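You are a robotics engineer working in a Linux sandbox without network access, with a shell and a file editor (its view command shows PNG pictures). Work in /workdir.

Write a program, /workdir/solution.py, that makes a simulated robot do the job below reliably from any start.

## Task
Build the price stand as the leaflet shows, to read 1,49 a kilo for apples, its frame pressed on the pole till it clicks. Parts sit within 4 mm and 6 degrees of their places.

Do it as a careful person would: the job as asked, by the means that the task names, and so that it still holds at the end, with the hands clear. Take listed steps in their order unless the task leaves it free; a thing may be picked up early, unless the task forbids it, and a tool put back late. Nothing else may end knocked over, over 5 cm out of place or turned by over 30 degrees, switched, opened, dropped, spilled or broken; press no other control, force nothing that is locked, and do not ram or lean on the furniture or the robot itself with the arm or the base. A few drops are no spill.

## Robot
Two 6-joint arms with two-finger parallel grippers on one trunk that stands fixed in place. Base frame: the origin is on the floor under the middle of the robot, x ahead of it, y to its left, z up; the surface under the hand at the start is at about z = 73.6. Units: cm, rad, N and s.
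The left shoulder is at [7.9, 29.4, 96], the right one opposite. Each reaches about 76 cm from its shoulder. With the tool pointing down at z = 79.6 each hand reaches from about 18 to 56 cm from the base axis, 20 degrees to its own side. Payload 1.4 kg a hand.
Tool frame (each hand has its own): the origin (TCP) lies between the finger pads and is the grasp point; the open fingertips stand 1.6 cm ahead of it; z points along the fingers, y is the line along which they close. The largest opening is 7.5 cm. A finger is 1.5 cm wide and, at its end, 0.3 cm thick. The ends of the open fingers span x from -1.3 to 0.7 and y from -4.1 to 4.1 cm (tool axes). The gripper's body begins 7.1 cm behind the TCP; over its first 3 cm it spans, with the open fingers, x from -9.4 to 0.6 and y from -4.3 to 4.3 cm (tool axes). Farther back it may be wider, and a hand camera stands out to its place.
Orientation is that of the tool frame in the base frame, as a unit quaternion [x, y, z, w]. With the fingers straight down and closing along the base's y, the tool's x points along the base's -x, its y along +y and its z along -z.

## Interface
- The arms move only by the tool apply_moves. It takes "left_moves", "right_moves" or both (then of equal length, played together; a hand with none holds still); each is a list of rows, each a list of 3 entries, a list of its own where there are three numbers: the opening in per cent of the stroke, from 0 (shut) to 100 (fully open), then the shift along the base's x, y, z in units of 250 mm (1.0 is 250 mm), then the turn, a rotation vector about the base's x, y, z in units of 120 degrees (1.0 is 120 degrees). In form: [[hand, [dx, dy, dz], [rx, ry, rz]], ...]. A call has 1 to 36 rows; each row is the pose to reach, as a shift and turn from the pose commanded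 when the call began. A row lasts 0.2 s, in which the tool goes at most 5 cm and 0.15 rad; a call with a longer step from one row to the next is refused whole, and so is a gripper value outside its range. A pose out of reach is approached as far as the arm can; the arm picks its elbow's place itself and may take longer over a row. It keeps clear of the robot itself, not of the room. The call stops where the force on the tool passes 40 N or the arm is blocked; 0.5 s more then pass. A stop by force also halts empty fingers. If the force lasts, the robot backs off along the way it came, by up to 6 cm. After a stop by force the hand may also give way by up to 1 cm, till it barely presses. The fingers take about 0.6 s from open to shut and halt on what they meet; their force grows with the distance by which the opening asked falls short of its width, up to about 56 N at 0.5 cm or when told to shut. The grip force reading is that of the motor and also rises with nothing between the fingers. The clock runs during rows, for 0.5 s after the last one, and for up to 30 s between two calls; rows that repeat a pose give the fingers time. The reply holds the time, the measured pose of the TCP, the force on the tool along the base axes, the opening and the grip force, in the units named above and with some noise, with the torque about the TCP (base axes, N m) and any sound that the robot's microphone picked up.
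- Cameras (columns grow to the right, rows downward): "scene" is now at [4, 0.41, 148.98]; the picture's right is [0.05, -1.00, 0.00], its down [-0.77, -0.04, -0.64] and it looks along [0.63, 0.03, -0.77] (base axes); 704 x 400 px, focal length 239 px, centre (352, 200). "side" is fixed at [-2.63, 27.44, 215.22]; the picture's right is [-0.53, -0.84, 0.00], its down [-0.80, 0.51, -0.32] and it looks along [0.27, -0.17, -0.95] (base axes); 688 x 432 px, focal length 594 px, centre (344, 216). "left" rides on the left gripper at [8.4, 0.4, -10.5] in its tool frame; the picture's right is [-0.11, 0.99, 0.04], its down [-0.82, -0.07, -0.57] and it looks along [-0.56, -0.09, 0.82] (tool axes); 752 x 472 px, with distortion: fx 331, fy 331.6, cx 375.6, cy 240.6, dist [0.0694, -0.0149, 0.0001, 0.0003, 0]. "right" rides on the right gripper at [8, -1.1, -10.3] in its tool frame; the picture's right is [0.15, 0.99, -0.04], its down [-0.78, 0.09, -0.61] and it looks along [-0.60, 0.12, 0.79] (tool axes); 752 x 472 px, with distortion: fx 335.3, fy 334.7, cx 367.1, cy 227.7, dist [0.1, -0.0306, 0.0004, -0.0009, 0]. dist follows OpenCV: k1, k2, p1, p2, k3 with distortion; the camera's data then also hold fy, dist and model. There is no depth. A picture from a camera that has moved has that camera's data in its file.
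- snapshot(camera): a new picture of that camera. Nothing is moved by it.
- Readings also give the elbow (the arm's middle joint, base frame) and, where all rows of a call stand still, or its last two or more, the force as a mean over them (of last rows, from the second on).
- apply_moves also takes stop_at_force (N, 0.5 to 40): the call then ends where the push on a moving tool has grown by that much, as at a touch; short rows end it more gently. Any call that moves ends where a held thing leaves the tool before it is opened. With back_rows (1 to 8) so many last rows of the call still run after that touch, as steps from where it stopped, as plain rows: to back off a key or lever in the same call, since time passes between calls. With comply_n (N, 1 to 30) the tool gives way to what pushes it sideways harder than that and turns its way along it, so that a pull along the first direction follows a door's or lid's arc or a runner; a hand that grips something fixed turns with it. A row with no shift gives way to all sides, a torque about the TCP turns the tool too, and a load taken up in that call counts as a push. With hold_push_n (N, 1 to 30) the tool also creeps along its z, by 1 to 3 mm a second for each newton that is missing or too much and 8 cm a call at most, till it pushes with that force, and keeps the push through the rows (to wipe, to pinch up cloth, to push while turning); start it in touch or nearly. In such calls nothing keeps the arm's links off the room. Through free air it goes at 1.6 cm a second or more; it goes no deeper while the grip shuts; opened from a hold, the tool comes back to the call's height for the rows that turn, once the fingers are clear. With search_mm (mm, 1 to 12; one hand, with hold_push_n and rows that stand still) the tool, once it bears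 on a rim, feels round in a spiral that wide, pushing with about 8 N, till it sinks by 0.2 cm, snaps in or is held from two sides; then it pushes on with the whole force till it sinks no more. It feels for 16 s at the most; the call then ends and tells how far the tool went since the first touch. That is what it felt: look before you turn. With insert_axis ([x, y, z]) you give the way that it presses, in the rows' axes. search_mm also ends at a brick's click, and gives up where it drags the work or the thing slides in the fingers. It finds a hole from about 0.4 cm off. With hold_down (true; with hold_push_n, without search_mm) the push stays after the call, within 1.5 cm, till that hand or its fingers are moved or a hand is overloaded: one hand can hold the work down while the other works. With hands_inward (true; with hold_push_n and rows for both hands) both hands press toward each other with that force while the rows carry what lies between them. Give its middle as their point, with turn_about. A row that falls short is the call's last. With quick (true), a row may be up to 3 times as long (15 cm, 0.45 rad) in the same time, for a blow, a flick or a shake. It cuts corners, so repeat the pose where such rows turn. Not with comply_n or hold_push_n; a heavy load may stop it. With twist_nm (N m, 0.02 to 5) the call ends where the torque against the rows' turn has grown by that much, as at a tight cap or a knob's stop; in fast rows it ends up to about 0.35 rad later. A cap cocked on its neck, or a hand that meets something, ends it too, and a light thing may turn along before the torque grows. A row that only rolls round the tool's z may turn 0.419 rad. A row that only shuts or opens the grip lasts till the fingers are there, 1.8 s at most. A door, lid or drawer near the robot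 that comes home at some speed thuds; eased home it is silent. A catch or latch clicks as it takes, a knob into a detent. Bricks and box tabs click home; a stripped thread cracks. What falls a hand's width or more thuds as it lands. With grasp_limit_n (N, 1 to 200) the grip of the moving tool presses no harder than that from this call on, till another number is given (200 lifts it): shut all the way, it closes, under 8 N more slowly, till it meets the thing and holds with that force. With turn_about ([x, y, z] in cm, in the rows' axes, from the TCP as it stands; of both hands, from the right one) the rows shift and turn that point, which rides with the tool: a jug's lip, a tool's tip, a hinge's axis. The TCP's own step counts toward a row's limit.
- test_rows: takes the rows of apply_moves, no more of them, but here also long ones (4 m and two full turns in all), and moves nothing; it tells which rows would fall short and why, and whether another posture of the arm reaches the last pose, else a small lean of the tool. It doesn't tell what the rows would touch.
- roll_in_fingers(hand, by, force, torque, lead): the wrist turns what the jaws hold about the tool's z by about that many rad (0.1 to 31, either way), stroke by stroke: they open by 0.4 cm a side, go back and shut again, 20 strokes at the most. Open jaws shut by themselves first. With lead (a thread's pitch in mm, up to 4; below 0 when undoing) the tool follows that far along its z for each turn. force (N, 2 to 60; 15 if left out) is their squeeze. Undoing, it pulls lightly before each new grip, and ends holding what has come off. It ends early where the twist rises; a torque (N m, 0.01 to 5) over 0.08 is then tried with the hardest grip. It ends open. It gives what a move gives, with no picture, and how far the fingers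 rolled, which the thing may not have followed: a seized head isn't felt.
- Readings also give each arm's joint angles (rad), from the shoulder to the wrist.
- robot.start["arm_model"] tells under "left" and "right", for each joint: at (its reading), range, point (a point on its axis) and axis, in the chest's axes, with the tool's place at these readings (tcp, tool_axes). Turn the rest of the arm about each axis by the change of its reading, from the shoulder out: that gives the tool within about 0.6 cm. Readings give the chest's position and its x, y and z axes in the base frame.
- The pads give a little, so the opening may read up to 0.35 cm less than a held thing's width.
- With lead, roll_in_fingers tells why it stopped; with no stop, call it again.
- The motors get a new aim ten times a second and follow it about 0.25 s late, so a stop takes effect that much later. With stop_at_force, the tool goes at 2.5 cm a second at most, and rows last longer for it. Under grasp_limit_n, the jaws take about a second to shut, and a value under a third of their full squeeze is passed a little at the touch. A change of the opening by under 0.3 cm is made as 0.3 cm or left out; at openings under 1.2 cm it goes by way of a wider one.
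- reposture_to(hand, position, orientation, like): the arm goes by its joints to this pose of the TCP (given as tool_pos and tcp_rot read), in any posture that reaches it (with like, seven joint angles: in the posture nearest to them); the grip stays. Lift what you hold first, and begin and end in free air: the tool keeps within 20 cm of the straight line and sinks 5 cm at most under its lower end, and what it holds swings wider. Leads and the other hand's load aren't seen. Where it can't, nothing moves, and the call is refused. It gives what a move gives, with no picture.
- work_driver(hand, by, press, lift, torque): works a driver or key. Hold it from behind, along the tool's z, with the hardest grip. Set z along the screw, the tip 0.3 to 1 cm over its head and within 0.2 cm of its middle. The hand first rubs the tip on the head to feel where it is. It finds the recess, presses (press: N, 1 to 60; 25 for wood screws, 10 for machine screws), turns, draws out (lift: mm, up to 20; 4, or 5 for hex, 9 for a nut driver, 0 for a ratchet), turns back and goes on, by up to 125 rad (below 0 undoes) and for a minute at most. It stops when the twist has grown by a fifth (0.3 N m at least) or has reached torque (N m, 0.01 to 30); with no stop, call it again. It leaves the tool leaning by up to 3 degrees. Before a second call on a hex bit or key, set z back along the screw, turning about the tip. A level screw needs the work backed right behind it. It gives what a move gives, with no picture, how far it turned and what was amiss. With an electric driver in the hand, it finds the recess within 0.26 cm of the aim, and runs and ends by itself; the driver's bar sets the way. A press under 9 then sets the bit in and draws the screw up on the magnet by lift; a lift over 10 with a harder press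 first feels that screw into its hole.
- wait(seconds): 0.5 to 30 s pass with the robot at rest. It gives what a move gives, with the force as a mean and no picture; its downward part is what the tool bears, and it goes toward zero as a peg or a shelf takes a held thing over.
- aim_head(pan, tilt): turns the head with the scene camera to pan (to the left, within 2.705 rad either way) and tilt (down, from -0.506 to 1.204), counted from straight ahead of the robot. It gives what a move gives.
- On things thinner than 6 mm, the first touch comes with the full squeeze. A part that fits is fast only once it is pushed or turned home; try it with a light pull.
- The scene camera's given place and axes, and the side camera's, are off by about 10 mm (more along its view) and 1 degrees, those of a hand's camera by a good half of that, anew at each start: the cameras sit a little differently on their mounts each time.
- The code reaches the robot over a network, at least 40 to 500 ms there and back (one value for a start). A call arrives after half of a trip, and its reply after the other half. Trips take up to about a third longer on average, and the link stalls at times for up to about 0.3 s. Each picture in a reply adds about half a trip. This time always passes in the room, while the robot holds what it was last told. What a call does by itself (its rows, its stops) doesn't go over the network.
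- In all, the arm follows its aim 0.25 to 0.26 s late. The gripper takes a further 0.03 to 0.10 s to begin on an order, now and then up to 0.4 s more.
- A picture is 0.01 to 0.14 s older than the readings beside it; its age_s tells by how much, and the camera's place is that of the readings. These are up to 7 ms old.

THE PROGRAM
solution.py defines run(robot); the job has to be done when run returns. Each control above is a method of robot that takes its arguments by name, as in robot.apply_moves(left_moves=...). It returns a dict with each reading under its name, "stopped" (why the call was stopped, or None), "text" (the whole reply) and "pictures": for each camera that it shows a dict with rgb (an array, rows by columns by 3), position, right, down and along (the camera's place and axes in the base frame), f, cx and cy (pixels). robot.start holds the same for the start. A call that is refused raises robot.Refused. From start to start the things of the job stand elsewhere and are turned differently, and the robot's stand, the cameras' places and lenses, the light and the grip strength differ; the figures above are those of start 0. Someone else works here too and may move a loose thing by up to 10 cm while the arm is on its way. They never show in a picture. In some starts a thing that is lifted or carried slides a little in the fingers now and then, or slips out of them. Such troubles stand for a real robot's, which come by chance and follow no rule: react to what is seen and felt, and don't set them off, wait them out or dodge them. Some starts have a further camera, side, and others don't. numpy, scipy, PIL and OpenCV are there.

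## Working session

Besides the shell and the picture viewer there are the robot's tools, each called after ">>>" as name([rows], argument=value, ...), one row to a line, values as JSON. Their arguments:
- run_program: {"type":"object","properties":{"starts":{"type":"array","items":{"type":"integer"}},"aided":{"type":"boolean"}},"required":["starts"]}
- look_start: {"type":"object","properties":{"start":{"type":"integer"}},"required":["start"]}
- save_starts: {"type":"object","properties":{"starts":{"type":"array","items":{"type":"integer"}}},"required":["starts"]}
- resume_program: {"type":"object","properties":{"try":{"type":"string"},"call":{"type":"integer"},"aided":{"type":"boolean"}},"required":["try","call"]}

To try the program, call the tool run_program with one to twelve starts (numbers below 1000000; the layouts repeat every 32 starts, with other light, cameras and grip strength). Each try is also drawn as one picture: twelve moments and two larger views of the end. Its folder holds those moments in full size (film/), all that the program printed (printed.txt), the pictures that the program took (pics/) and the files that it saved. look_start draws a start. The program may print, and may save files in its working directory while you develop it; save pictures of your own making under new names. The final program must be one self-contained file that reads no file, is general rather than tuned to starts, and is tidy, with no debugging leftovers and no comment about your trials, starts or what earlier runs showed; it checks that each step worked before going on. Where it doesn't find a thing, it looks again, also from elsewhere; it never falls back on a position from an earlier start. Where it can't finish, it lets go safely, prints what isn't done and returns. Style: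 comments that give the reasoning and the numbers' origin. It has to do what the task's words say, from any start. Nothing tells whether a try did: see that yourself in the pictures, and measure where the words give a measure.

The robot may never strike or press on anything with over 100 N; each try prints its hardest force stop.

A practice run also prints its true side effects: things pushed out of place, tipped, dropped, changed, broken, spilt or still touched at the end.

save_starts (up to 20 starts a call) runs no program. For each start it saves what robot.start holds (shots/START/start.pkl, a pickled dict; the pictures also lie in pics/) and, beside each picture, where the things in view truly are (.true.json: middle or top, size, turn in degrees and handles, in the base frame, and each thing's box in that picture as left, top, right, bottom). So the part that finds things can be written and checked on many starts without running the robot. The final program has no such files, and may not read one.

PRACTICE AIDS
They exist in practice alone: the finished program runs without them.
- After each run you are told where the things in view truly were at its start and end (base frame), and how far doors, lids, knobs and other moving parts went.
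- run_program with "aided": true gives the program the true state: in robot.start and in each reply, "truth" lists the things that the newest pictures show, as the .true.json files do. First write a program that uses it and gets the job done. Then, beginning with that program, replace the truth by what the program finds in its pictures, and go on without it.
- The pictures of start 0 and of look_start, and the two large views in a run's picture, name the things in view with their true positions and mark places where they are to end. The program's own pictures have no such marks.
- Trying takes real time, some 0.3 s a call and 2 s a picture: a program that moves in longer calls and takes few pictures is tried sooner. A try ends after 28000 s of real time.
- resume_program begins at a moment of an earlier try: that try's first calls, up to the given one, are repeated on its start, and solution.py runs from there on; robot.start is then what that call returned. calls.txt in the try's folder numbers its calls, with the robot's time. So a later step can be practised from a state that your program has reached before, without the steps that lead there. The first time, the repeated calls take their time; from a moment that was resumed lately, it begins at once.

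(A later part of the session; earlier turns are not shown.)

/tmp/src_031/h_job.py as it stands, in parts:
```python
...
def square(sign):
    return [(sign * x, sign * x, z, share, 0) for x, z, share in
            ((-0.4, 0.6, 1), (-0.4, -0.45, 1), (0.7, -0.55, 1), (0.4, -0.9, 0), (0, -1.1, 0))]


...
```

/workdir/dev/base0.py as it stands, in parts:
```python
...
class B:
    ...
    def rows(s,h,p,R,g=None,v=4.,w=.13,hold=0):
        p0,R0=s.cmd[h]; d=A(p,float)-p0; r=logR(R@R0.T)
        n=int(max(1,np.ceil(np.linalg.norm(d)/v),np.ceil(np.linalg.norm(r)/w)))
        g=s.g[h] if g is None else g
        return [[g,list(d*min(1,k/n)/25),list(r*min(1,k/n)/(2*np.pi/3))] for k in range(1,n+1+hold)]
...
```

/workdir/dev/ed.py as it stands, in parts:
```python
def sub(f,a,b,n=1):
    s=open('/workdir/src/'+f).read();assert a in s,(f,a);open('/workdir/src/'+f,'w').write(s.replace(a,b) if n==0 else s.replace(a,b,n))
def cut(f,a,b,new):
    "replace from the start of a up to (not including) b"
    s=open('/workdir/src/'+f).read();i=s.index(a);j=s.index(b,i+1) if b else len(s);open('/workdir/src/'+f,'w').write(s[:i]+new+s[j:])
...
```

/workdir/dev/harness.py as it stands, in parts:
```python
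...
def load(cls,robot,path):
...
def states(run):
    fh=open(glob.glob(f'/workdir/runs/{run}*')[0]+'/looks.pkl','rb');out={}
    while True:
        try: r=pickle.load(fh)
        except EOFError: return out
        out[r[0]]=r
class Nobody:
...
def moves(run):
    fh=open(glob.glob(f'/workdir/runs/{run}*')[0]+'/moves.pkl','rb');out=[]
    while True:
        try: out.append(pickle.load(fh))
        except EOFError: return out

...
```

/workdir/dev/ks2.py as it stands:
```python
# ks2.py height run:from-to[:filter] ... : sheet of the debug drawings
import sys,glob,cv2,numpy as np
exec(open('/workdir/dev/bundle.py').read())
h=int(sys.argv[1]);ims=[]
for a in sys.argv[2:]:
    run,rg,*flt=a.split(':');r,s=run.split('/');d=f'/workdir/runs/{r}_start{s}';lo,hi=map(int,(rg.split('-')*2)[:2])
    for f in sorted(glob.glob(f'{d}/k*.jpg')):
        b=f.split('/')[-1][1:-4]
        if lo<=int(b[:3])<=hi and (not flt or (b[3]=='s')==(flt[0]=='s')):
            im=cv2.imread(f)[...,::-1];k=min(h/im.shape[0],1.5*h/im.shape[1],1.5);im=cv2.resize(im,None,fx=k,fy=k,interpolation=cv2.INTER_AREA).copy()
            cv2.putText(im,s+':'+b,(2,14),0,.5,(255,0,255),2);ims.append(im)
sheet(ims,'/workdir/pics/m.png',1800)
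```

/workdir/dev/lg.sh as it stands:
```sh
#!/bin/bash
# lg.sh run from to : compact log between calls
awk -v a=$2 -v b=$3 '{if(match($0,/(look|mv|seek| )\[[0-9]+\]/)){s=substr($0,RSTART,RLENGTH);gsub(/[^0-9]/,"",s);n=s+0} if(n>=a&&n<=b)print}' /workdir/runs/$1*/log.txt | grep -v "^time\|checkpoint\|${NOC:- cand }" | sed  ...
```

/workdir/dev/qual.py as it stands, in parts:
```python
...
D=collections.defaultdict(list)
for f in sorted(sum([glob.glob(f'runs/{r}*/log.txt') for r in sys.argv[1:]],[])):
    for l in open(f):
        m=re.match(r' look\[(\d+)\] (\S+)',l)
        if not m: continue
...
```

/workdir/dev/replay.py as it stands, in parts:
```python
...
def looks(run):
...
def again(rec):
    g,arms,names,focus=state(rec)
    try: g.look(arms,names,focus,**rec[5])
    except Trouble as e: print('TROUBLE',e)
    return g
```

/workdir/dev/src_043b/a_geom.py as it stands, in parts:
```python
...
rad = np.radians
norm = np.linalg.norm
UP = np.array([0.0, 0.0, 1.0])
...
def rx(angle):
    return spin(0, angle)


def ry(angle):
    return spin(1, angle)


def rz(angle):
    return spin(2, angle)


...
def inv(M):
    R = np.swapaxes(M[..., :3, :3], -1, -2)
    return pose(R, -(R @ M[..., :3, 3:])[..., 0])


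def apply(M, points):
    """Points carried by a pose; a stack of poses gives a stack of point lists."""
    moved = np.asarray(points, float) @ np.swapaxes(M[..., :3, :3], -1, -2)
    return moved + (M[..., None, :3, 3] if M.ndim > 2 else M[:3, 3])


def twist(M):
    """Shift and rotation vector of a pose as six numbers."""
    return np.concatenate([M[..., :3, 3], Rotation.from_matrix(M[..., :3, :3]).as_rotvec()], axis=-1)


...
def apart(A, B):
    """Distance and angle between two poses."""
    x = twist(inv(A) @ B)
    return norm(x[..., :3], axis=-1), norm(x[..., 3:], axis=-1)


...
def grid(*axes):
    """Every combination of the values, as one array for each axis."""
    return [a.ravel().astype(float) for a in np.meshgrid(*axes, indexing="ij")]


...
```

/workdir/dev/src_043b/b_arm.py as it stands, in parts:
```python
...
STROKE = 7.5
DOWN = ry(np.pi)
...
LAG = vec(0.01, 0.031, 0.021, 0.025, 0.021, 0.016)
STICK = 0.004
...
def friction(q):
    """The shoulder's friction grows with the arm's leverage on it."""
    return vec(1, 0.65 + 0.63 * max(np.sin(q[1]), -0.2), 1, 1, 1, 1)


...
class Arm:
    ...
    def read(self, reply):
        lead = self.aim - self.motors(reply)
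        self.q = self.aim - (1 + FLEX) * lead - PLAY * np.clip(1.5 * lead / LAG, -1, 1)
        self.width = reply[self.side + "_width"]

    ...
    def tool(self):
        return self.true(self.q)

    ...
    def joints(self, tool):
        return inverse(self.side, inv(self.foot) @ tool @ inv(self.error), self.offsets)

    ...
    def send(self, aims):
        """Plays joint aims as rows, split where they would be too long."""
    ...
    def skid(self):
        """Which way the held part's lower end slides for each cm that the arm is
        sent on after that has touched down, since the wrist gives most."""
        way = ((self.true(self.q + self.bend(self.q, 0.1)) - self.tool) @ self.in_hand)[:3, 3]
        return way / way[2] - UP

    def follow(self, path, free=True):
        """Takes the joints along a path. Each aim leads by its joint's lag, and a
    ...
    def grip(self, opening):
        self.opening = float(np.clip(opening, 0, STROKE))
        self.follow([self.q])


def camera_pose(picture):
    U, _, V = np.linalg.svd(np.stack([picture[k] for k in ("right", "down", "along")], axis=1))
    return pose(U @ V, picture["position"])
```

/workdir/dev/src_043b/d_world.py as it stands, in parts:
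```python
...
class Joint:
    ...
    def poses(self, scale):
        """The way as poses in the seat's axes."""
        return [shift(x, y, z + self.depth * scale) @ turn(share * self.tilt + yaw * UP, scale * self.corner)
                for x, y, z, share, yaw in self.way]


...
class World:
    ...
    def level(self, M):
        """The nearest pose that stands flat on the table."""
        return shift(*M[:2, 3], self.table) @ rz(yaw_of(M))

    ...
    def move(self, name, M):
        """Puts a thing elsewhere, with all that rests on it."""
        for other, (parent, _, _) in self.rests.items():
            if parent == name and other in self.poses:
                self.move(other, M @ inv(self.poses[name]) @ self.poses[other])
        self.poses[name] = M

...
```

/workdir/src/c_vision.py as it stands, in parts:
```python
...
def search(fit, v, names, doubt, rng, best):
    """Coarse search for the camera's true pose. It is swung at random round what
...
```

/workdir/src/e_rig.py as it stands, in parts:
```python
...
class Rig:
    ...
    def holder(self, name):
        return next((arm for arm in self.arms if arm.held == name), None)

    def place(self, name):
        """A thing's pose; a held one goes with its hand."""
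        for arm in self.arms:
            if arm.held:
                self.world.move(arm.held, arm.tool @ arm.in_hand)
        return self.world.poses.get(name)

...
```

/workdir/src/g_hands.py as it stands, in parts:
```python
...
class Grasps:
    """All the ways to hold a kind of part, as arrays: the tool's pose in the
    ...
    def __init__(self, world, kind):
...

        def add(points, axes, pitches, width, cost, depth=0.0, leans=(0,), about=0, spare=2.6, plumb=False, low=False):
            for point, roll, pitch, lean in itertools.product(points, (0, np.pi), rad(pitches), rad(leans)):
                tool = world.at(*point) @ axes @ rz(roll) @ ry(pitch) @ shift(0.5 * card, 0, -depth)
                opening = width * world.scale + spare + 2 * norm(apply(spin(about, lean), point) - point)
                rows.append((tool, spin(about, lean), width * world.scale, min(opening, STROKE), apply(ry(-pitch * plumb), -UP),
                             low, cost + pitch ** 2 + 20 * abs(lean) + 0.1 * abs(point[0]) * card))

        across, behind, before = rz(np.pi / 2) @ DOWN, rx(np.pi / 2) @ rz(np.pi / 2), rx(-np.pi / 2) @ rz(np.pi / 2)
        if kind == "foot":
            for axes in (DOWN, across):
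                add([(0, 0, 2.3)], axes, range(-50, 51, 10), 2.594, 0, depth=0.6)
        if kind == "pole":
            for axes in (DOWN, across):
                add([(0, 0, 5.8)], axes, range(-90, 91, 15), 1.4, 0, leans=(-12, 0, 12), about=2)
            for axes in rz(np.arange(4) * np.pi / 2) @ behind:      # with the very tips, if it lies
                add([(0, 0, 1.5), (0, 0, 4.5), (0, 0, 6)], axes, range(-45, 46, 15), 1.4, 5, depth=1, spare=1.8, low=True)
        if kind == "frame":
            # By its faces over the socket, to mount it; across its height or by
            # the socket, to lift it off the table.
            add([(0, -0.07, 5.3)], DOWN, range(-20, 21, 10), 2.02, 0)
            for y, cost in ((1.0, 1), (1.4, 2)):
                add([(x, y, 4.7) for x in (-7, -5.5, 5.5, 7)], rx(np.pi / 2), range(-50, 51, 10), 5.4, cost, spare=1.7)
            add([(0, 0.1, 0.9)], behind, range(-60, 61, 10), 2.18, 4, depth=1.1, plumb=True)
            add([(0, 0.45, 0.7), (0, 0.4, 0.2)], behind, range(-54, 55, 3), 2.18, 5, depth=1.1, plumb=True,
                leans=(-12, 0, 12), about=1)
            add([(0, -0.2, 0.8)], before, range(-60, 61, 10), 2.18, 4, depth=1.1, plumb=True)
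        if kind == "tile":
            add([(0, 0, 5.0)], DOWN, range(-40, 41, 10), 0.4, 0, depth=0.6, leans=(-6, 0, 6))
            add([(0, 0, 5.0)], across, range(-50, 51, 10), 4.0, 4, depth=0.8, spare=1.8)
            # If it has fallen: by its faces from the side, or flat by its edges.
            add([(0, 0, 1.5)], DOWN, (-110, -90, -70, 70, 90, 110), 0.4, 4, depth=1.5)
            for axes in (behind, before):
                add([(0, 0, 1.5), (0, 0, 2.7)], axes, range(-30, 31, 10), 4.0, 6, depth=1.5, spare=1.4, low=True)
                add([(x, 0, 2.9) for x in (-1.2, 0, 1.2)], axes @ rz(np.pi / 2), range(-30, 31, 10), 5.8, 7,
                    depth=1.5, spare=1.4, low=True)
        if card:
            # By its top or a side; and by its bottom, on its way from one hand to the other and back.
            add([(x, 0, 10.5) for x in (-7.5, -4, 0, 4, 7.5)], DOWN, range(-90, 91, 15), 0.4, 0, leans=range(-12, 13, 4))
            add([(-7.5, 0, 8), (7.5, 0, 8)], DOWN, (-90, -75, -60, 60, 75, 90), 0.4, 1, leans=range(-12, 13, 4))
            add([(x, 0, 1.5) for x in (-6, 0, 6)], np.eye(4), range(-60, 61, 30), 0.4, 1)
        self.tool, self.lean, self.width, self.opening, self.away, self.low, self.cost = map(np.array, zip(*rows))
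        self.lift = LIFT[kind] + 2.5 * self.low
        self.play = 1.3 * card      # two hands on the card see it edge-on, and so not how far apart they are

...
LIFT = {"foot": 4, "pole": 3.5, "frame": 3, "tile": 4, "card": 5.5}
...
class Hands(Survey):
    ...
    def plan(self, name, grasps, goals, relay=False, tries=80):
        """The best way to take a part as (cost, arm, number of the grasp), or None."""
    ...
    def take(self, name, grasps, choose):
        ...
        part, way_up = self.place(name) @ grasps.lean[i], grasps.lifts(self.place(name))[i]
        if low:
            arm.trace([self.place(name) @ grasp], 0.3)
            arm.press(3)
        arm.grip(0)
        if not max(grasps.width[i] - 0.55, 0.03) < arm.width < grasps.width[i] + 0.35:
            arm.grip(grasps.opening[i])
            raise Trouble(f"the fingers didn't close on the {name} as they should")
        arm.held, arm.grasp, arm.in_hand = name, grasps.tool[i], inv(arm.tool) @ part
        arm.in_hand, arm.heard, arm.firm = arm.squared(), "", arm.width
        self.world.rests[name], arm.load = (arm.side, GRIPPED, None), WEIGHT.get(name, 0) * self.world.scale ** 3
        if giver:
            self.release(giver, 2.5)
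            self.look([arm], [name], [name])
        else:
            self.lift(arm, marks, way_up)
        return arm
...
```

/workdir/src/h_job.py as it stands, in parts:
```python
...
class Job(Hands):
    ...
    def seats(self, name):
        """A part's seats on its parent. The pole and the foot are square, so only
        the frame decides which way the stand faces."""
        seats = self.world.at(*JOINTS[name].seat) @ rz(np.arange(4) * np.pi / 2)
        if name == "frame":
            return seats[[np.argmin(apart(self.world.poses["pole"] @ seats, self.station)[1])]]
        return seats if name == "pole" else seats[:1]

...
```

```bash
cd /workdir && cat > /tmp/t.py <<'E'
exec(open('/workdir/dev/replay.py').read())
for d in sorted(glob.glob('runs/04[346]*')):
    S=states(d[5:]);last=None;first=None;nxt=None
    for n,r in sorted(S.items()):
        if list(r[4])==['card'] and 'board' in r[3]:
            g=load(Job,Nobody(),r[1])
            if not g.holder('card'):
                if nxt is None: last=g;first=first or g
            elif nxt is None: nxt=g
    if last:
        t=lambda g:np.degrees(twist(inv(g.world.level(g.place('card')))@g.place('card'))[3]).round(1)
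        print(d[5:],int(d.split('start')[1])%32,t(first),t(last),nxt and t(nxt),end=' | ')
E
python3 /tmp/t.py
```

```text
043_start320 0 -2.6 -2.6 -2.8 | 043_start330 10 -0.3 -3.0 -2.9 | 043_start331 11 -2.3 -2.4 -2.3 | 043_start332 12 -3.6 -5.4 5.7 | 043_start339 19 -4.2 -3.0 -2.6 | 043_start341 21 -2.8 -2.6 -2.5 | 043_start344 24 -1.5 -0.1 -0.3 | 043_start350 30 -3.2 -3.1 10.6 | 044_start390 6 -4.1 -2.8 9.3 | 044_start391 7 1.0 -3.0 -3.3 | 044_start394 10 0.1 -2.3 -0.8 | 044_start396 12 -3.3 -4.9 2.9 | 044_start399 15 -3.6 -3.5 -2.5 | 044_start400 16 -2.3 -3.0 -3.0 | 044_start401 17 -2.6 -3.4 8.9 | 044_start403 19 -4.8 -3.5 -2.5 | 044_start404 20 -3.0 -3.6 -3.1 | 044_start409 25 -2.0 -3.9 0.6 | 044_start411 27 -1.9 -2.6 -3.0 | 046_start416 0 -0.4 -2.4 -2.8 | 046_start417 1 -1.8 -2.9 0.8 | 046_start418 2 3.4 2.3 3.2 | 046_start419 3 -1.1 -2.7 1.3 | 046_start420 4 -2.9 -3.3 5.2 | 046_start421 5 -2.0 -3.0 -2.7 | 046_start425 9 -2.1 -2.7 -2.3 | 046_start426 10 0.3 -2.9 -2.7 | 046_start431 15 -3.9 -5.2 -5.4 | 046_start433 17 -1.7 -2.9 None | 046_start436 20 -3.5 -3.4 -3.1 | 
```

```bash
cd /workdir && cat > /tmp/e.py <<'E'
exec(open('/workdir/dev/ed.py').read())
sub('g_hands.py','''depth=0.0, leans=(0,), about=0, spare=2.6, plumb=False, low=False):
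            for point, roll, pitch, lean in itertools.product(points, (0, np.pi), rad(pitches), rad(leans)):''','''depth=0.0, leans=(np.eye(4),), spare=2.6, plumb=False, low=False):
            for point, roll, pitch in itertools.product(points, (0, np.pi), rad(pitches)):''')
cut('g_hands.py','''                opening = width * world.scale + spare''','''        across, behind''','''                for lean in leans:
                    opening = min(width * world.scale + spare + 2 * norm(apply(lean, point) - point), STROKE)
                    rows.append((tool, lean, width * world.scale, opening, apply(ry(-pitch * plumb), -UP), low,
                                 cost + pitch ** 2 + 0.1 * abs(point[0]) * card))

''')
sub('g_hands.py','leans=(-12, 0, 12), about=2)','leans=rz(rad([-12, 0, 12])))')
sub('g_hands.py','leans=(-12, 0, 12), about=1)','leans=ry(rad([-12, 0, 12])))')
sub('g_hands.py','leans=(-6, 0, 6))','leans=rx(rad([-6, 0, 6])))')
sub('g_hands.py','leans=range(-12, 13, 4))','leans=tilts)',0)
sub('g_hands.py','''            add([(x, 0, 10.5) for x''','''            tilts = rx(rad(range(-8, 9, 4)))
            add([(x, 0, 10.5) for x''')
sub('g_hands.py','''        self.tool, self.lean, self.width''','''            # If it stands square to an outstretched arm, it is turned a little together with its board.
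            tilts, yaws = grid(rad([-6, 0, 6]), rad([-15, -8, 8, 15]))
            add([(0, 0, 10.5)], DOWN, (-60, -45, 45, 60), 0.4, 0.5, leans=rz(yaws) @ rx(tilts), spare=4.5)
        self.tool, self.lean, self.width''')
sub('g_hands.py','''        self.lift = LIFT''','''        self.cost = self.cost + 20 * apart(self.lean, np.eye(4))[1]
        self.lift = LIFT''')
sub('g_hands.py','''        arm.held, arm.grasp, arm.in_hand = name''','''        if name == "card" and "board" in marks:
            self.world.move("board", self.world.level(part @ inv(self.place(name)) @ self.place("board")))
        arm.held, arm.grasp, arm.in_hand = name''')
sub('b_arm.py','''        self.follow([self.q])


def camera''','''        self.follow([self.q])
        self.send([self.aim])       # the fingers may begin late; a row that is theirs alone waits for them


def camera''')
E
python3 /tmp/e.py; cat > /tmp/t.py <<'E'
exec(open('/workdir/dev/replay.py').read())
for run,n in (('046_start433',333),('046_start433',336),('046_start433',356)):
    g=again(looks(run)[n]);t=time.time();G=Grasps(g.world,'card');print(len(G.tool),time.time()-t)
    for g.daring in (0,.5):
        t=time.time();p=g.plan('card',G,g.world.poses['frame']@g.seats('card'))
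        if p:
            c,a,i=p;T=g.place('card')@G.lean[i]@G.tool[i]
            print('  ',round(c,1),a.side,G.tool[i][:3,3],G.tool[i][:3,2],G.tool[i][:3,0],'lean',np.degrees(twist(G.lean[i])[3:]).round(),G.opening[i],a.joints(T)[1],time.time()-t)
E
python3 /tmp/t.py; cat dev/feas4.py
```

```text
896 0.017242908477783203
   12.7 left [ 0.25  0.   10.24] [-0.87 -0.   -0.5 ] [ 0.5   0.   -0.87] lean [ 6. -0. -8.] 7.104717905279072 1.93368700085243 0.3760676383972168
   12.7 left [ 0.25  0.   10.24] [-0.87 -0.   -0.5 ] [ 0.5   0.   -0.87] lean [ 6. -0. -8.] 7.104717905279072 1.93368700085243 0.3549015522003174
896 0.01660323143005371
   14.3 left [ 0.25  0.   10.24] [-0.87 -0.   -0.5 ] [ 0.5   0.   -0.87] lean [  6.  -1. -15.] 7.104717905279072 3.274874385684882 0.37497520446777344
   14.3 left [ 0.25  0.   10.24] [-0.87 -0.   -0.5 ] [ 0.5   0.   -0.87] lean [  6.  -1. -15.] 7.104717905279072 3.274874385684882 0.35172486305236816
896 0.017095088958740234
   14.9 left [ 0.25  0.   10.24] [-0.87 -0.   -0.5 ] [ 0.5   0.   -0.87] lean [  6.  -1. -15.] 7.104717905279072 2.51416152294199 0.3737504482269287
   14.9 left [ 0.25  0.   10.24] [-0.87 -0.   -0.5 ] [ 0.5   0.   -0.87] lean [  6.  -1. -15.] 7.104717905279072 2.51416152294199 0.353837251663208
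# best option for each part in each layout
exec(open('dev/feas3.py').read().split("if __name__")[0])
BR={s%32:find_brink(View(p),c,t) for s,p,c,t in pickle.load(open('/workdir/dev/heads.pkl','rb'))}
for s in map(int,sys.argv[1:]):
    try: g=job(s)
    except Exception as e: print(s,'skip',repr(e));continue
    g.brink=BR[s%32];w=g.world;t=time.time();g.choose_station();w.poses["foot"]=g.station;out=f"{s:2d} {g.station[:2,3]} {np.degrees(yaw_of(g.station)):.0f} {time.time()-t:.0f}s"
    for name,joint in list(JOINTS.items())[1:]:
        goals=w.poses[joint.parent]@g.seats(name);G=Grasps(w,kind_of(name))
        if name in w.poses:
            for g.daring in (0,.5,1):
                o=g.plan(name,G,goals)
                if o: break
            H=o and np.isinf(g.put_costs(o[1],name,G.tool,G.width,goals).min(0)[o[2]])
            out+=f' {name[-4:]}:'+(f'{o[0]:.0f}{o[1].side[0]}{"H" if H else ""}{"!" if g.daring else ""}' if o else 'NONE')
        w.poses[name],w.rests[name]=goals[0],(joint.parent,SEATED,None)
    print(out,flush=True)
```

```bash
cd /workdir && cat > dev/spiral.py <<'E'
# spiral insertions: skid, outcome
exec(open('/workdir/dev/replay.py').read())
for d in sorted(sum((glob.glob(f'runs/{r}*') for r in sys.argv[1:]),[])):
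    S=states(d[5:]);n=0;cur=None;rows={}
    for l in open(d+'/log.txt'):
        m=re.search(r'look\[(\d+)\] (\S+)',l)
        if m: n=int(m[1])-len(m[2].split('+'))
        if l.startswith('====='): cur=l.split()[1]
        if l.startswith('try') and '[' in l and cur in('pole','frame'):
            g=load(Job,Nobody(),S[n][1]);a=g.holder(cur);o=np.array(l.split('[')[1].strip(']\n').split(),float)
            if cur not in rows: rows[cur]=[f'{a.side[0]} skid{np.round(a.skid()[:2],1)} up{a.tool[2,2]:.1f}']
            rows[cur].append('ok' if abs(o[0])<.4 and abs(o[1])<.3 and o[2]<-.45 else str(np.round(o,1)))
    for k,r in rows.items():
        if r[1:]!=['ok'] or os.environ.get('ALL'): print(d[5:].replace('_start','/'),k,re.sub(' +',' ',' '.join(r)))
E
ALL=1 python3 dev/spiral.py 043 044 046 | sort -k2,2 -s
```

```text
043/320 frame r skid[-0.1 0.5] up-1.0 ok
043/330 frame r skid[0.2 0.7] up-1.0 [-0.7 0.3 0. ] ok [-0.6 0.2 0. ] ok ok
043/331 frame r skid[-0.1 0.5] up-1.0 ok
043/332 frame r skid[0.4 0.5] up-1.0 ok
043/335 frame r skid[-0.1 0.7] up-1.0 ok
043/339 frame r skid[0.7 0.2] up-1.0 ok
043/341 frame r skid[0.6 0.3] up-1.0 ok
043/344 frame r skid[0.2 0.7] up-1.0 ok ok
043/347 frame r skid[0.2 0.7] up-1.0 ok
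043/350 frame r skid[0.3 0.7] up-0.9 ok
044/390 frame l skid[ 0.9 -0.5] up-0.9 ok
044/391 frame r skid[0.4 0.6] up-1.0 ok
044/394 frame r skid[0.2 0.5] up-1.0 ok
044/396 frame r skid[0.3 0.5] up-1.0 [ 0. 0.3 -0.1] ok
044/399 frame r skid[-0.4 0.5] up-1.0 ok
044/400 frame r skid[0.4 0.5] up-1.0 ok
044/401 frame r skid[0.6 0.6] up-0.9 ok
044/403 frame r skid[0.8 0.3] up-1.0 ok
044/404 frame r skid[0.2 0.6] up-1.0 ok
044/409 frame r skid[0.4 0.7] up-1.0 [-0.5 0.6 0.1] ok
044/411 frame r skid[-0.1 0.5] up-1.0 ok
046/416 frame r skid[0. 0.6] up-1.0 ok
046/417 frame r skid[ 0.8 -0. ] up-0.9 ok
046/418 frame r skid[0.1 0.7] up-1.0 ok
046/419 frame r skid[-0.2 0.7] up-1.0 ok
046/420 frame r skid[0.4 0.4] up-1.0 ok
046/421 frame r skid[0.8 1. ] up-0.9 ok
046/424 frame r skid[0.7 0.2] up-0.9 ok ok ok
046/425 frame r skid[0.8 0.7] up-0.9 ok
046/426 frame r skid[0.6 0.6] up-0.9 ok
046/431 frame r skid[0. 0.6] up-1.0 ok
046/433 frame r skid[0.6 0.2] up-0.9 [-0.2 0.9 0.1] [-0.5 1.3 0. ] [-0.5 1.3 0. ] [-0.4 1.3 0.1] ok
046/436 frame r skid[0.2 0.5] up-1.0 ok
043/320 pole l skid[ 0.6 -0.1] up-1.0 ok
043/326 pole l skid[ 0.8 -0.4] up-0.9 ok
043/330 pole l skid[ 0.7 -0.8] up-1.0 ok ok
043/331 pole l skid[ 1. -1.] up-1.0 ok
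043/332 pole l skid[ 0.7 -0.8] up-1.0 ok
043/335 pole l skid[ 0.6 -0.9] up-1.0 ok
043/339 pole l skid[ 0.5 -0.7] up-0.5 [-0.3 0.7 -0.1] [-0.3 0.6 0. ] ok [-0.4 0.6 0. ] ok
043/341 pole l skid[ 0.9 -1. ] up-0.7 ok
043/344 pole l skid[ 1.2 -0.9] up-0.9 ok
043/347 pole l skid[ 0.9 -1. ] up-0.9 ok
043/350 pole l skid[ 1.3 -0.7] up-0.9 ok
044/390 pole l skid[ 1.5 -0.3] up-0.9 ok
044/391 pole l skid[ 0.9 -1.2] up-1.0 [-0. 0.5 -0.1] ok ok
044/394 pole l skid[ 0.7 -0.8] up-1.0 ok
044/396 pole l skid[ 0.8 -0.9] up-1.0 [ 0.4 0.2 -0. ] ok
044/399 pole l skid[ 0.3 -0.7] up-1.0 ok
044/400 pole l skid[ 0.8 -1.2] up-1.0 ok
044/401 pole l skid[ 0.8 -0.9] up-0.9 ok
044/403 pole l skid[ 0.5 -0.7] up-0.5 ok
044/404 pole l skid[ 0.5 -1. ] up-0.8 ok
044/409 pole l skid[ 0.6 -1. ] up-1.0 ok
044/411 pole l skid[ 0.9 -1. ] up-0.9 ok
046/416 pole l skid[ 1.3 -0.9] up-1.0 ok ok
046/417 pole l skid[ 0.7 -0.9] up-0.9 ok
046/418 pole l skid[ 0.6 -0.8] up-1.0 ok
046/419 pole l skid[ 0.6 -1. ] up-0.9 ok
046/420 pole l skid[ 0.9 -1.2] up-0.9 ok
046/421 pole l skid[ 0.7 -1.1] up-0.9 ok
046/424 pole l skid[ 0.7 -0.9] up-1.0 ok
046/425 pole l skid[ 0.6 -0.8] up-1.0 ok
046/426 pole l skid[ 0.7 -0.9] up-0.9 ok ok ok ok [ 0.4 0.2 -0. ] ok
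046/431 pole l skid[ 0.5 -0.7] up-1.0 ok
046/433 pole l skid[ 0.8 -0.5] up-0.8 [ 0.1 0.7 -0. ] ok
046/436 pole l skid[ 0.3 -0.9] up-0.9 ok
```

```bash
cd /workdir && dev/lg.sh 046_start433 108 196 130 | grep -E "^off|^try|trace|Trouble|====" | head -50; dev/lg.sh 046_start426 40 140 130 | grep -E "^off|^try|trace|Trouble|====" | head -60
```

```text
 mv[108] l trace 5.0 miss [0.0 -0.0 -0.1] F [1.2, 0.0, -2.5]
off [0.8 0.3 5.2 0. -0.2 0.4]
 mv[117] r trace 3.2 miss [0.2 0.0 0.4] F [4.6, 4.5, 0.1]
off [0.0 0.4 2.5 0.4 -1.0 -0.1]
 mv[128] r trace 1.7 miss [0.2 0.7 1.3] F [-5.2, -5.4, 1.6]
off [-0.1 0.8 1.7 2.8 -1.0 0.8]
try 2 [-0.1 0.8 0.0]
 mv[131] r trace 1.5 miss [0.1 -0.0 -0.1] F [-0.7, -1.4, -0.2]
off [-0.0 0.9 3.0 2.3 -0.3 0.6]
 mv[134] r trace 1.1 miss [-0.1 0.2 0.0] F [-4.0, -4.7, 0.3]
off [-0.0 0.2 2.2 -0.3 -0.5 0.2]
 mv[141] r trace 1.7 miss [0.1 0.9 1.3] F [-3.4, -2.2, 1.5]
off [-0.4 1.2 1.6 1.8 -1.2 1.0]
try 2 [-0.4 1.2 0.0]
 mv[144] r trace 1.5 miss [-0.0 -0.0 -0.1] F [-2.7, -3.9, 0.6]
off [-0.2 0.9 3.1 2.5 0.3 0.9]
 mv[147] r trace 1.2 miss [-0.0 -0.0 0.0] F [-4.1, -4.6, 0.2]
off [0.0 0.0 2.3 -0.2 -1.0 -0.1]
 mv[153] r trace 1.9 miss [0.1 0.9 1.3] F [-4.9, -5.5, 2.6]
off [-0.4 1.3 1.6 2.2 -1.1 1.1]
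try 2 [-0.4 1.3 0.0]
 mv[156] r trace 1.6 miss [-0.0 -0.1 -0.6] F [-2.6, -3.1, -0.1]
off [-0.4 1.0 2.6 1.9 -0.3 0.9]
 mv[159] r trace 1.1 miss [-0.2 0.2 0.0] F [-1.9, -2.5, 0.4]
off [-0.0 0.1 2.2 -0.2 -0.3 0.2]
 mv[167] r trace 2.0 miss [0.1 0.8 1.3] F [-3.8, -2.5, 2.3]
off [-0.4 1.2 1.6 2.0 -1.2 0.9]
try 2 [-0.4 1.2 0.0]
 mv[170] r trace 1.5 miss [-0.0 -0.0 -0.2] F [-2.1, -3.1, -0.5]
Trouble with the frame: the frame doesn't go in
===== frame
 mv[173] r trace 5.0 miss [0.0 -0.0 -0.1] F [-3.5, -4.4, -0.6]
off [0.8 -0.1 4.9 -0.1 1.6 0.6]
 mv[183] r trace 2.9 miss [-0.0 -0.0 -0.0] F [4.9, 4.2, -0.8]
off [-0.0 0.1 2.1 0.5 -0.0 0.0]
 mv[194] r trace 1.9 miss [0.1 0.0 0.0] F [-5.7, -5.2, -2.4]
off [-0.0 0.1 0.3 0.2 -0.0 0.0]
try 2 [-0.0 0.1 -1.3]
off [0.0 -0.1 5.3 0.3 0.2 -0.0]
 mv[44] l trace 2.2 miss [-0.0 0. -0.0] F [0.0, -0.2, 1.5]
off [-0.0 -0.3 2.8 -4.4 0.3 0.1]
 mv[52] l trace 1.9 miss [0.0 0.2 0.1] F [-1.3, 3.8, 0.9]
off [0. -0.1 1.3 0.0 -0.1 0.0]
try 2 [0. -0.1 -1.1]
 mv[55] l trace 1.8 miss [0.0 0.0 1.5] F [-0.7, 2.4, 11.9]
 mv[56] l trace 2.9 miss [0.0 0.0 -0.1] F [0.0, -0.8, -1.9]
off [0.1 0.1 3.9 1.2 -0.5 -0.0]
 mv[59] l trace 0.9 miss [-0.0 -0.0 -0.1] F [0.5, 0.4, 2.0]
off [-0.0 -0.4 2.9 -2.6 0.4 -0.3]
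 mv[67] l trace 1.8 miss [-0.0 0.2 0.1] F [-2.8, 3.7, 2.1]
off [0.0 -0.0 1.4 1.1 -0.5 0.0]
try 2 [0.0 -0.0 -1.0]
 mv[70] l trace 1.9 miss [0.0 0.1 1.7] F [-1.9, 3.0, 12.9]
 mv[71] l trace 2.7 miss [-0.0 0.1 -0.1] F [0.2, -0.4, -2.6]
off [0.1 0.1 3.9 1.8 -0.3 0.0]
 mv[74] l trace 0.8 miss [-0.0 0.0 -0.0] F [-2.3, 2.5, 0.4]
off [-0.0 -0.4 3.0 -3.2 0.2 -0.3]
 mv[81] l trace 1.8 miss [0.0 0.2 0.3] F [-3.6, 6.1, 3.8]
off [-0. -0.1 1.5 1.3 -0.2 0.2]
try 2 [-0. -0.1 -0.9]
 mv[84] l trace 2.0 miss [0.0 0.1 1.7] F [-1.8, 2.7, 13.8]
 mv[85] l trace 2.7 miss [-0.0 0.0 -0.1] F [0.5, 0.8, -2.0]
off [0.1 0.1 3.9 2.0 -0.0 0.1]
 mv[88] l trace 0.8 miss [0.0 -0. 0.0] F [-2.2, 1.3, -1.0]
off [-0.0 -0.5 3.1 -3.2 0.1 -0.2]
 mv[95] l trace 1.8 miss [-0.0 0.3 0.2] F [-2.8, 5.8, 3.6]
off [0. -0.1 1.5 1.2 0.0 0.3]
try 2 [0. -0.1 -0.9]
 mv[98] l trace 2.0 miss [0.0 0.1 1.8] F [-2.2, 2.7, 15.1]
 mv[99] l trace 2.7 miss [0.0 0.0 -0.0] F [0.8, -0.6, -2.9]
Trouble with the pole: the pole doesn't go in
===== pole
 mv[102] l trace 5.0 miss [-0. 0.0 -0.0] F [0.2, 0.4, -2.5]
off [0.0 0.4 5.5 4.4 0.2 -0.0]
 mv[110] l trace 2.4 miss [-0.1 -0.1 -0.0] F [-3.1, 2.1, 0.6]
off [0.2 -0.0 3.0 0.3 0.0 -0.1]
 mv[118] l trace 1.7 miss [0. -0.3 1.1] F [-3.1, 4.0, 6.7]
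off [0.3 0.1 2.4 0.9 -1.0 0.0]
try 2 [0.3 0.1 -0.0]
 mv[121] l trace 1.6 miss [0.0 0.1 -0.0] F [0.0, 0.8, -1.8]
off [0.2 0.0 4.0 0.5 -0.9 0.0]
 mv[124] l trace 1.0 miss [0.0 -0.1 0.] F [-1.1, 2.5, -0.5]
off [0.1 0.1 3.0 0.1 -0.0 0.0]
 mv[134] l trace 2.0 miss [0.0 0.0 0.0] F [-1.6, 3.8, 0.1]
off [0.0 -0.0 1.3 -0.4 -0.1 0.2]
try 2 [0.0 -0.0 -1.1]
 mv[137] l trace 1.7 miss [0.0 -0.0 0.4] F [-0.2, -0.3, 4.9]
 mv[140] l trace 5.0 miss [-0.0 -0.0 0.0] F [-0.6, 0.2, -1.6]
```

```bash
cd /workdir && dev/lg.sh 046_start426 68 77 260 | grep look; python3 dev/ks2.py 520 046/426:73-76 046/433:143-143
```

```text
 look[69] l+r S[0.6] foot:0.93/0.8 pole:0.69/0.6 dl[-0.0 0.0 -0. -0.2 -0.0 0.1] dr[0.0 -0.0 0.0 0.0 0.0 -0.0] d_pole[-0.0 0.1 -0. 0.8 -0.2 0.0] d_foot[0. -0.0 -0. -0.0 0.0 0.0]
 look[73] l+r S[0.6] foot:0.94/0.9 pole:0.58/0.7 dl[0.0 -0.0 -0.0 0.2 -0. -0.0] dr[-0.0 0.0 -0.0 -0.0 -0.0 0.0] d_pole[0.1 0.3 0. 1.7 -0.2 -0.0] d_foot[0. 0.0 -0. 0.0 0. -0.0]
 look[76] l+r S[0.7] foot:0.94/0.8 pole:0.61/0.7 dl[-0.0 0.0 0.0 -0.0 -0.0 0.0] dr[0.0 -0.0 0.0 0.0 0.0 -0.0] d_pole[-0.1 -0.4 0.0 -3.3 0.4 -0.0] d_foot[-0.0 -0.0 0. -0.0 -0. 0.0]
```

View /workdir/pics/m.png

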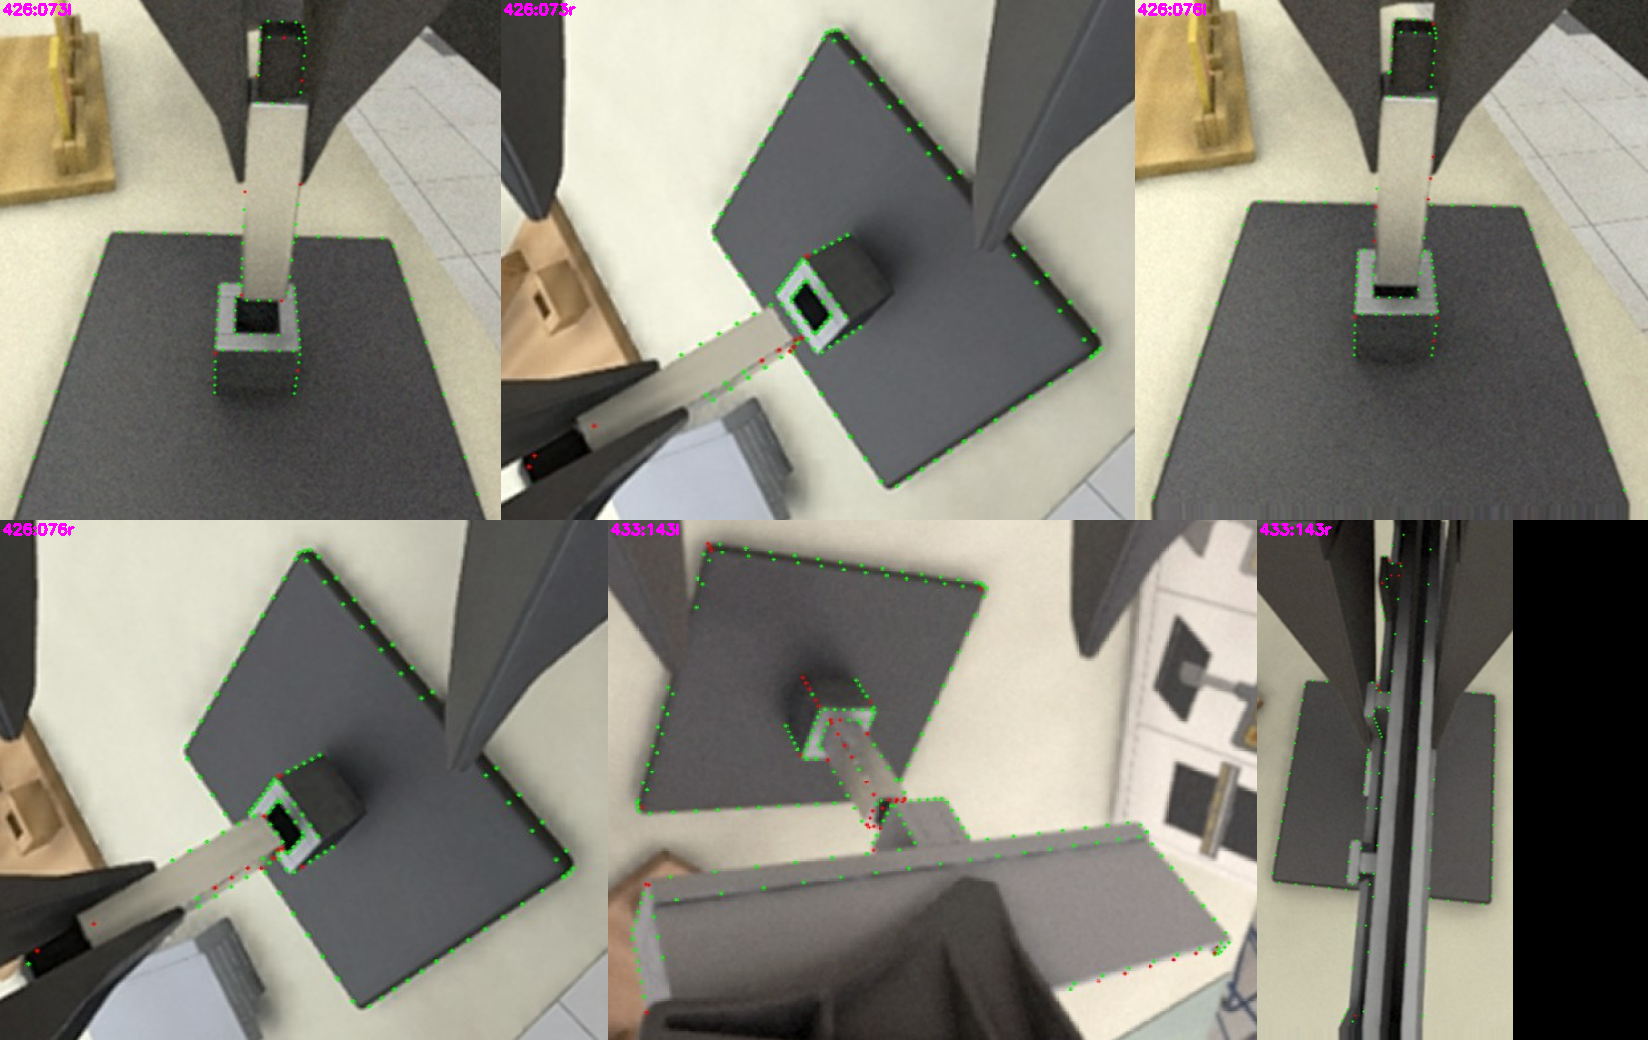

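```bash
cd /workdir && grep -E "mv\[(13[1-9]|14[0-4]|18[3-9]|19[0-4])\]" runs/046_start433/log.txt | cut -c1-150; cat > /tmp/t.py <<'E'
exec(open('/workdir/dev/replay.py').read())
np.set_printoptions(precision=3)
for m in moves('046_start433'):
    if m[0] in (128,141,153,194): print(m[0],m[2],m[6][0]*1000,m[6][1]*1000,'lead',1000*(m[5]-m[4]))
E
python3 /tmp/t.py
```

```text
   mv[131] r trace 1.5 miss [ 0.13 -0.07 -0.18] q [-3  2  3 -6  0 -1] F [-0.7, -1.4, -0.2]
   mv[134] r trace 1.1 miss [-0.1   0.25  0.01] q [  4   5 -11   7   0  -5] F [-4.0, -4.7, 0.3]
   mv[137] r settle 0.2 miss [ 0.02 -0.02  0.02] q [-1  1 -4  4 -1 -4] F [1.1, 1.7, 1.2] w1.95
   mv[141] r trace 1.7 miss [0.14 0.92 1.36] q [  8 -18 -15 -11  -5  -3] F [-3.4, -2.2, 1.5]
   mv[144] r trace 1.5 miss [-0.09 -0.03 -0.15] q [ 1  0  4  0  0 -1] F [-2.7, -3.9, 0.6]
   mv[183] r trace 2.9 miss [-0.02 -0.04 -0.09] q [-1 -2  6 -3 -2 -1] F [4.9, 4.2, -0.8]
   mv[186] r settle 0.1 miss [-0.12  0.    0.17] q [ 2 -4  0  5 -1  1] F [-1.8, -0.4, -1.9] w1.95
   mv[187] r settle 0.2 miss [-0.1  -0.19 -0.35] q [-2  2  6  3 -4 -3] F [-2.7, -2.7, -1.0] w1.95
   mv[188] r settle 0.4 miss [ 0.07 -0.04  0.11] q [-1 -2  2 -2  2 -1] F [-1.8, -2.9, -2.0] w1.95
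   mv[189] r settle 0.1 miss [-0.08  0.12 -0.  ] q [ 3  3 -5  3  1  3] F [1.4, 3.1, 0.0] w1.95
   mv[190] r settle 0.1 miss [ 0.07 -0.06  0.03] q [-1  2 -5  3  3  3] F [0.2, 0.4, -1.1] w1.95
   mv[194] r trace 1.9 miss [0.12 0.06 0.03] q [-2  4 -9  2 -3 -4] F [-5.7, -5.2, -2.4]
128 [ 0.846  0.941  0.89   1.16   0.347 -1.893] [ -4.72  -35.076 -15.982 -22.969 -27.802 -16.68 ] [11.675 28.126 20.036 17.269 19.588 15.554] lead [ -9.228  36.955  -6.069 -29.212 -16.835 -12.98 ]
141 [ 0.842  0.96   0.85   1.185  0.336 -1.901] [ -4.72  -35.076 -10.44  -22.969 -27.802 -16.68 ] [11.675 25.386 22.034 13.783 19.385 18.75 ] lead [-11.048  37.824  -4.651 -22.638  -9.449 -12.291]
153 [ 0.845  0.95   0.867  1.17   0.341 -1.893] [ -4.72  -35.076 -17.94  -22.969 -27.802 -16.68 ] [11.675 29.792 22.034 20.131 17.138 17.061] lead [-12.005  42.03  -13.276 -19.247 -12.669 -10.018]
194 [ 0.848  0.968  0.838  1.196  0.347 -1.879] [ -9.325 -35.204 -12.859 -19.7   -24.386 -17.823] [10.958 25.287 19.717 11.195 16.292 14.158] lead [ -5.835  16.772 -13.325 -31.367  -6.084 -12.431]
```

```bash
cd /workdir && cat > dev/lagfit.py <<'E'
exec(open('/workdir/dev/replay.py').read())
np.set_printoptions(precision=1)
D=[]
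for d in sorted(glob.glob('runs/04[346]*')):
    kind={int(m[1]):m[2] for m in re.finditer(r'mv\[(\d+)\] . (\w+)',open(d+'/log.txt').read())}
    M=moves(d[5:])
    for side in('left','right'):
        seq=[];ms=[m for m in M if m[1]==side]
        for m,nx in zip(ms,ms[1:]):
            n,_,q0,path,q,aim,lag,held=m
            if np.all(nx[6]==lag): continue     # not a learning move
            at,way,run=q0.copy(),np.zeros(6,int),np.zeros(6)
            for p in path:
                mv=abs(p-at)>.75*STICK;s=np.where(p>at,1,-1);run=np.where(mv,np.where(s==way,run,0)+abs(p-at),run);way=np.where(mv,s,way);at=np.where(mv,p,at)
            used=lag[(way>0).astype(int),range(6)]
            seq.append((kind.get(n),way,used+(at-q)/friction(q),run,abs(q-q0)))
        D.append(seq)
# systematic differences
for k in('travel','trace','settle'):
  for lo,hi in((0,.01),(.01,.03),(.03,.1),(.1,.4),(.4,9)):
    R=[[] for _ in range(6)]
    for seq in D:
        W=np.array([s[1] for s in seq]);O=np.array([s[2] for s in seq]);K=np.array([s[0] for s in seq]);U=np.array([s[3] for s in seq])
        for j in range(6):
            for w in(-1,1):
                ref=O[(W[:,j]==w)&(K!='travel'),j]
                if len(ref)>4: R[j]+=list(w*(O[(W[:,j]==w)&(K==k)&(U[:,j]>lo)&(U[:,j]<=hi),j]-ref.mean()))
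    if len(R[1])>10: print(k,lo,hi,len(R[1]),np.array([1000*np.mean(r) for r in R]),np.array([1000*np.std(r) for r in R]))
A=np.array([[[np.mean([s[2][j] for s in seq if s[1][j]==w and s[0]!='travel'] or [np.nan]) for j in range(6)] for w in(-1,1)] for seq in D])*1000
H,C=(A[:,1]-A[:,0])/2,A.mean(1)
print('half',np.nanmean(H,0),np.nanstd(H,0),'centre',np.nanmean(C,0),np.nanstd(C,0))
def sim(gt,gs,sym=0,floor=None):
    E=[[] for _ in range(6)]
    for seq in D:
        lag=np.array([-LAG,LAG]);N=np.zeros((2,6))
        for k,way,obs,run,_ in seq:
            for j in np.flatnonzero(way):
                i=int(way[j]>0);e=obs[j]-lag[i,j]
                if k!='travel' and run[j]<.05: E[j].append(e)
                w=gt if k=='travel' else gs
                if floor is not None: N[i,j]+=w;w=w*max(1/(N[i,j]+1),floor)
                d=w*np.clip(e,-.015,.015);lag[i,j]+=d;lag[1-i,j]-=sym*d
    return np.array([1000*np.sqrt(np.mean(np.square(e))) for e in E])
for a in((.5,.5),(0,.5),(.2,.5),(.1,.3),(.3,.3),(0,.3),(.1,.2),(.1,.3,.5),(.3,1,0,.25),(.3,1,.4,.25),(.5,1,.4,.2)): print(a,sim(*a))
E
python3 dev/lagfit.py
```

```text
travel 0 0.01 29 [ -3.1  -6.5 -11.4  -9.9  -4.4  -3.5] [3.1 6.5 9.4 9.  6.6 5.1]
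travel 0.01 0.03 57 [-0.4 -2.8 -9.1 -7.  -6.9 -4.8] [ 2.4  6.9 11.1  7.9  9.5  9.5]
travel 0.03 0.1 151 [-0.5 -1.4 -4.6 -4.7 -2.  -2. ] [2.7 5.3 7.7 7.8 4.6 5.9]
travel 0.1 0.4 528 [-0.3 -0.5 -1.6 -2.8 -0.8 -1.5] [2.3 6.  6.4 5.8 3.4 5.4]
travel 0.4 9 696 [-0.6 -1.4  0.2 -1.4  0.6 -0.1] [3.2 7.6 7.1 7.7 3.9 5.3]
trace 0 0.01 86 [-0.2 -0.  -2.1 -2.8 -0.6 -0.6] [2.3 5.  5.5 6.8 2.8 3.4]
trace 0.01 0.03 213 [-0.1 -0.6 -0.2 -1.  -0.8 -0.5] [2.2 5.1 7.2 5.4 3.2 4.1]
trace 0.03 0.1 652 [ 0.  -0.5 -0.2 -0.3 -0.3 -0.5] [2.6 4.6 6.2 6.7 3.5 4.6]
trace 0.1 0.4 196 [0.1 0.  1.4 0.  0.1 4.4] [ 3.   4.7  6.9  5.9  3.8 21.6]
settle 0 0.01 303 [ 1.1  0.7 -1.6 -0.9  0.5  0. ] [3.  5.4 5.9 5.7 3.4 3.9]
settle 0.01 0.03 100 [-0.4  2.3 -0.9  1.   1.4  0.2] [3.4 7.1 8.  6.8 4.7 7. ]
settle 0.03 0.1 25 [ 0.8  1.   4.8  4.2  3.4 19.3] [ 6.5  6.7 13.6 14.8  5.5 29.6]
half [10.5 31.5 20.3 24.9 21.1 16.4] [1.2 2.3 1.7 2.8 2.5 2.5] centre [-0.2 -4.7 -4.   0.1 -0.   0.2] [0.9 2.1 2.9 2.1 1.2 2.3]
(0.5, 0.5) [2.8 5.9 7.9 6.7 3.8 4.2]
(0, 0.5) [2.7 6.2 8.1 6.8 3.9 4.2]
(0.2, 0.5) [2.7 5.8 7.9 6.6 3.8 4.1]
(0.1, 0.3) [2.6 5.9 7.8 6.5 3.7 4. ]
(0.3, 0.3) [2.7 5.9 7.7 6.5 3.7 4. ]
(0, 0.3) [2.6 6.2 8.  6.6 3.8 4.1]
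(0.1, 0.2) [2.6 6.  7.8 6.4 3.7 4. ]
(0.1, 0.3, 0.5) [2.6 6.2 8.  6.5 3.7 4.1]
(0.3, 1, 0, 0.25) [2.6 5.9 7.7 6.5 3.7 4. ]
(0.3, 1, 0.4, 0.25) [2.7 6.1 7.9 6.5 3.7 4. ]
(0.5, 1, 0.4, 0.2) [2.7 6.  7.8 6.5 3.7 4. ]
```

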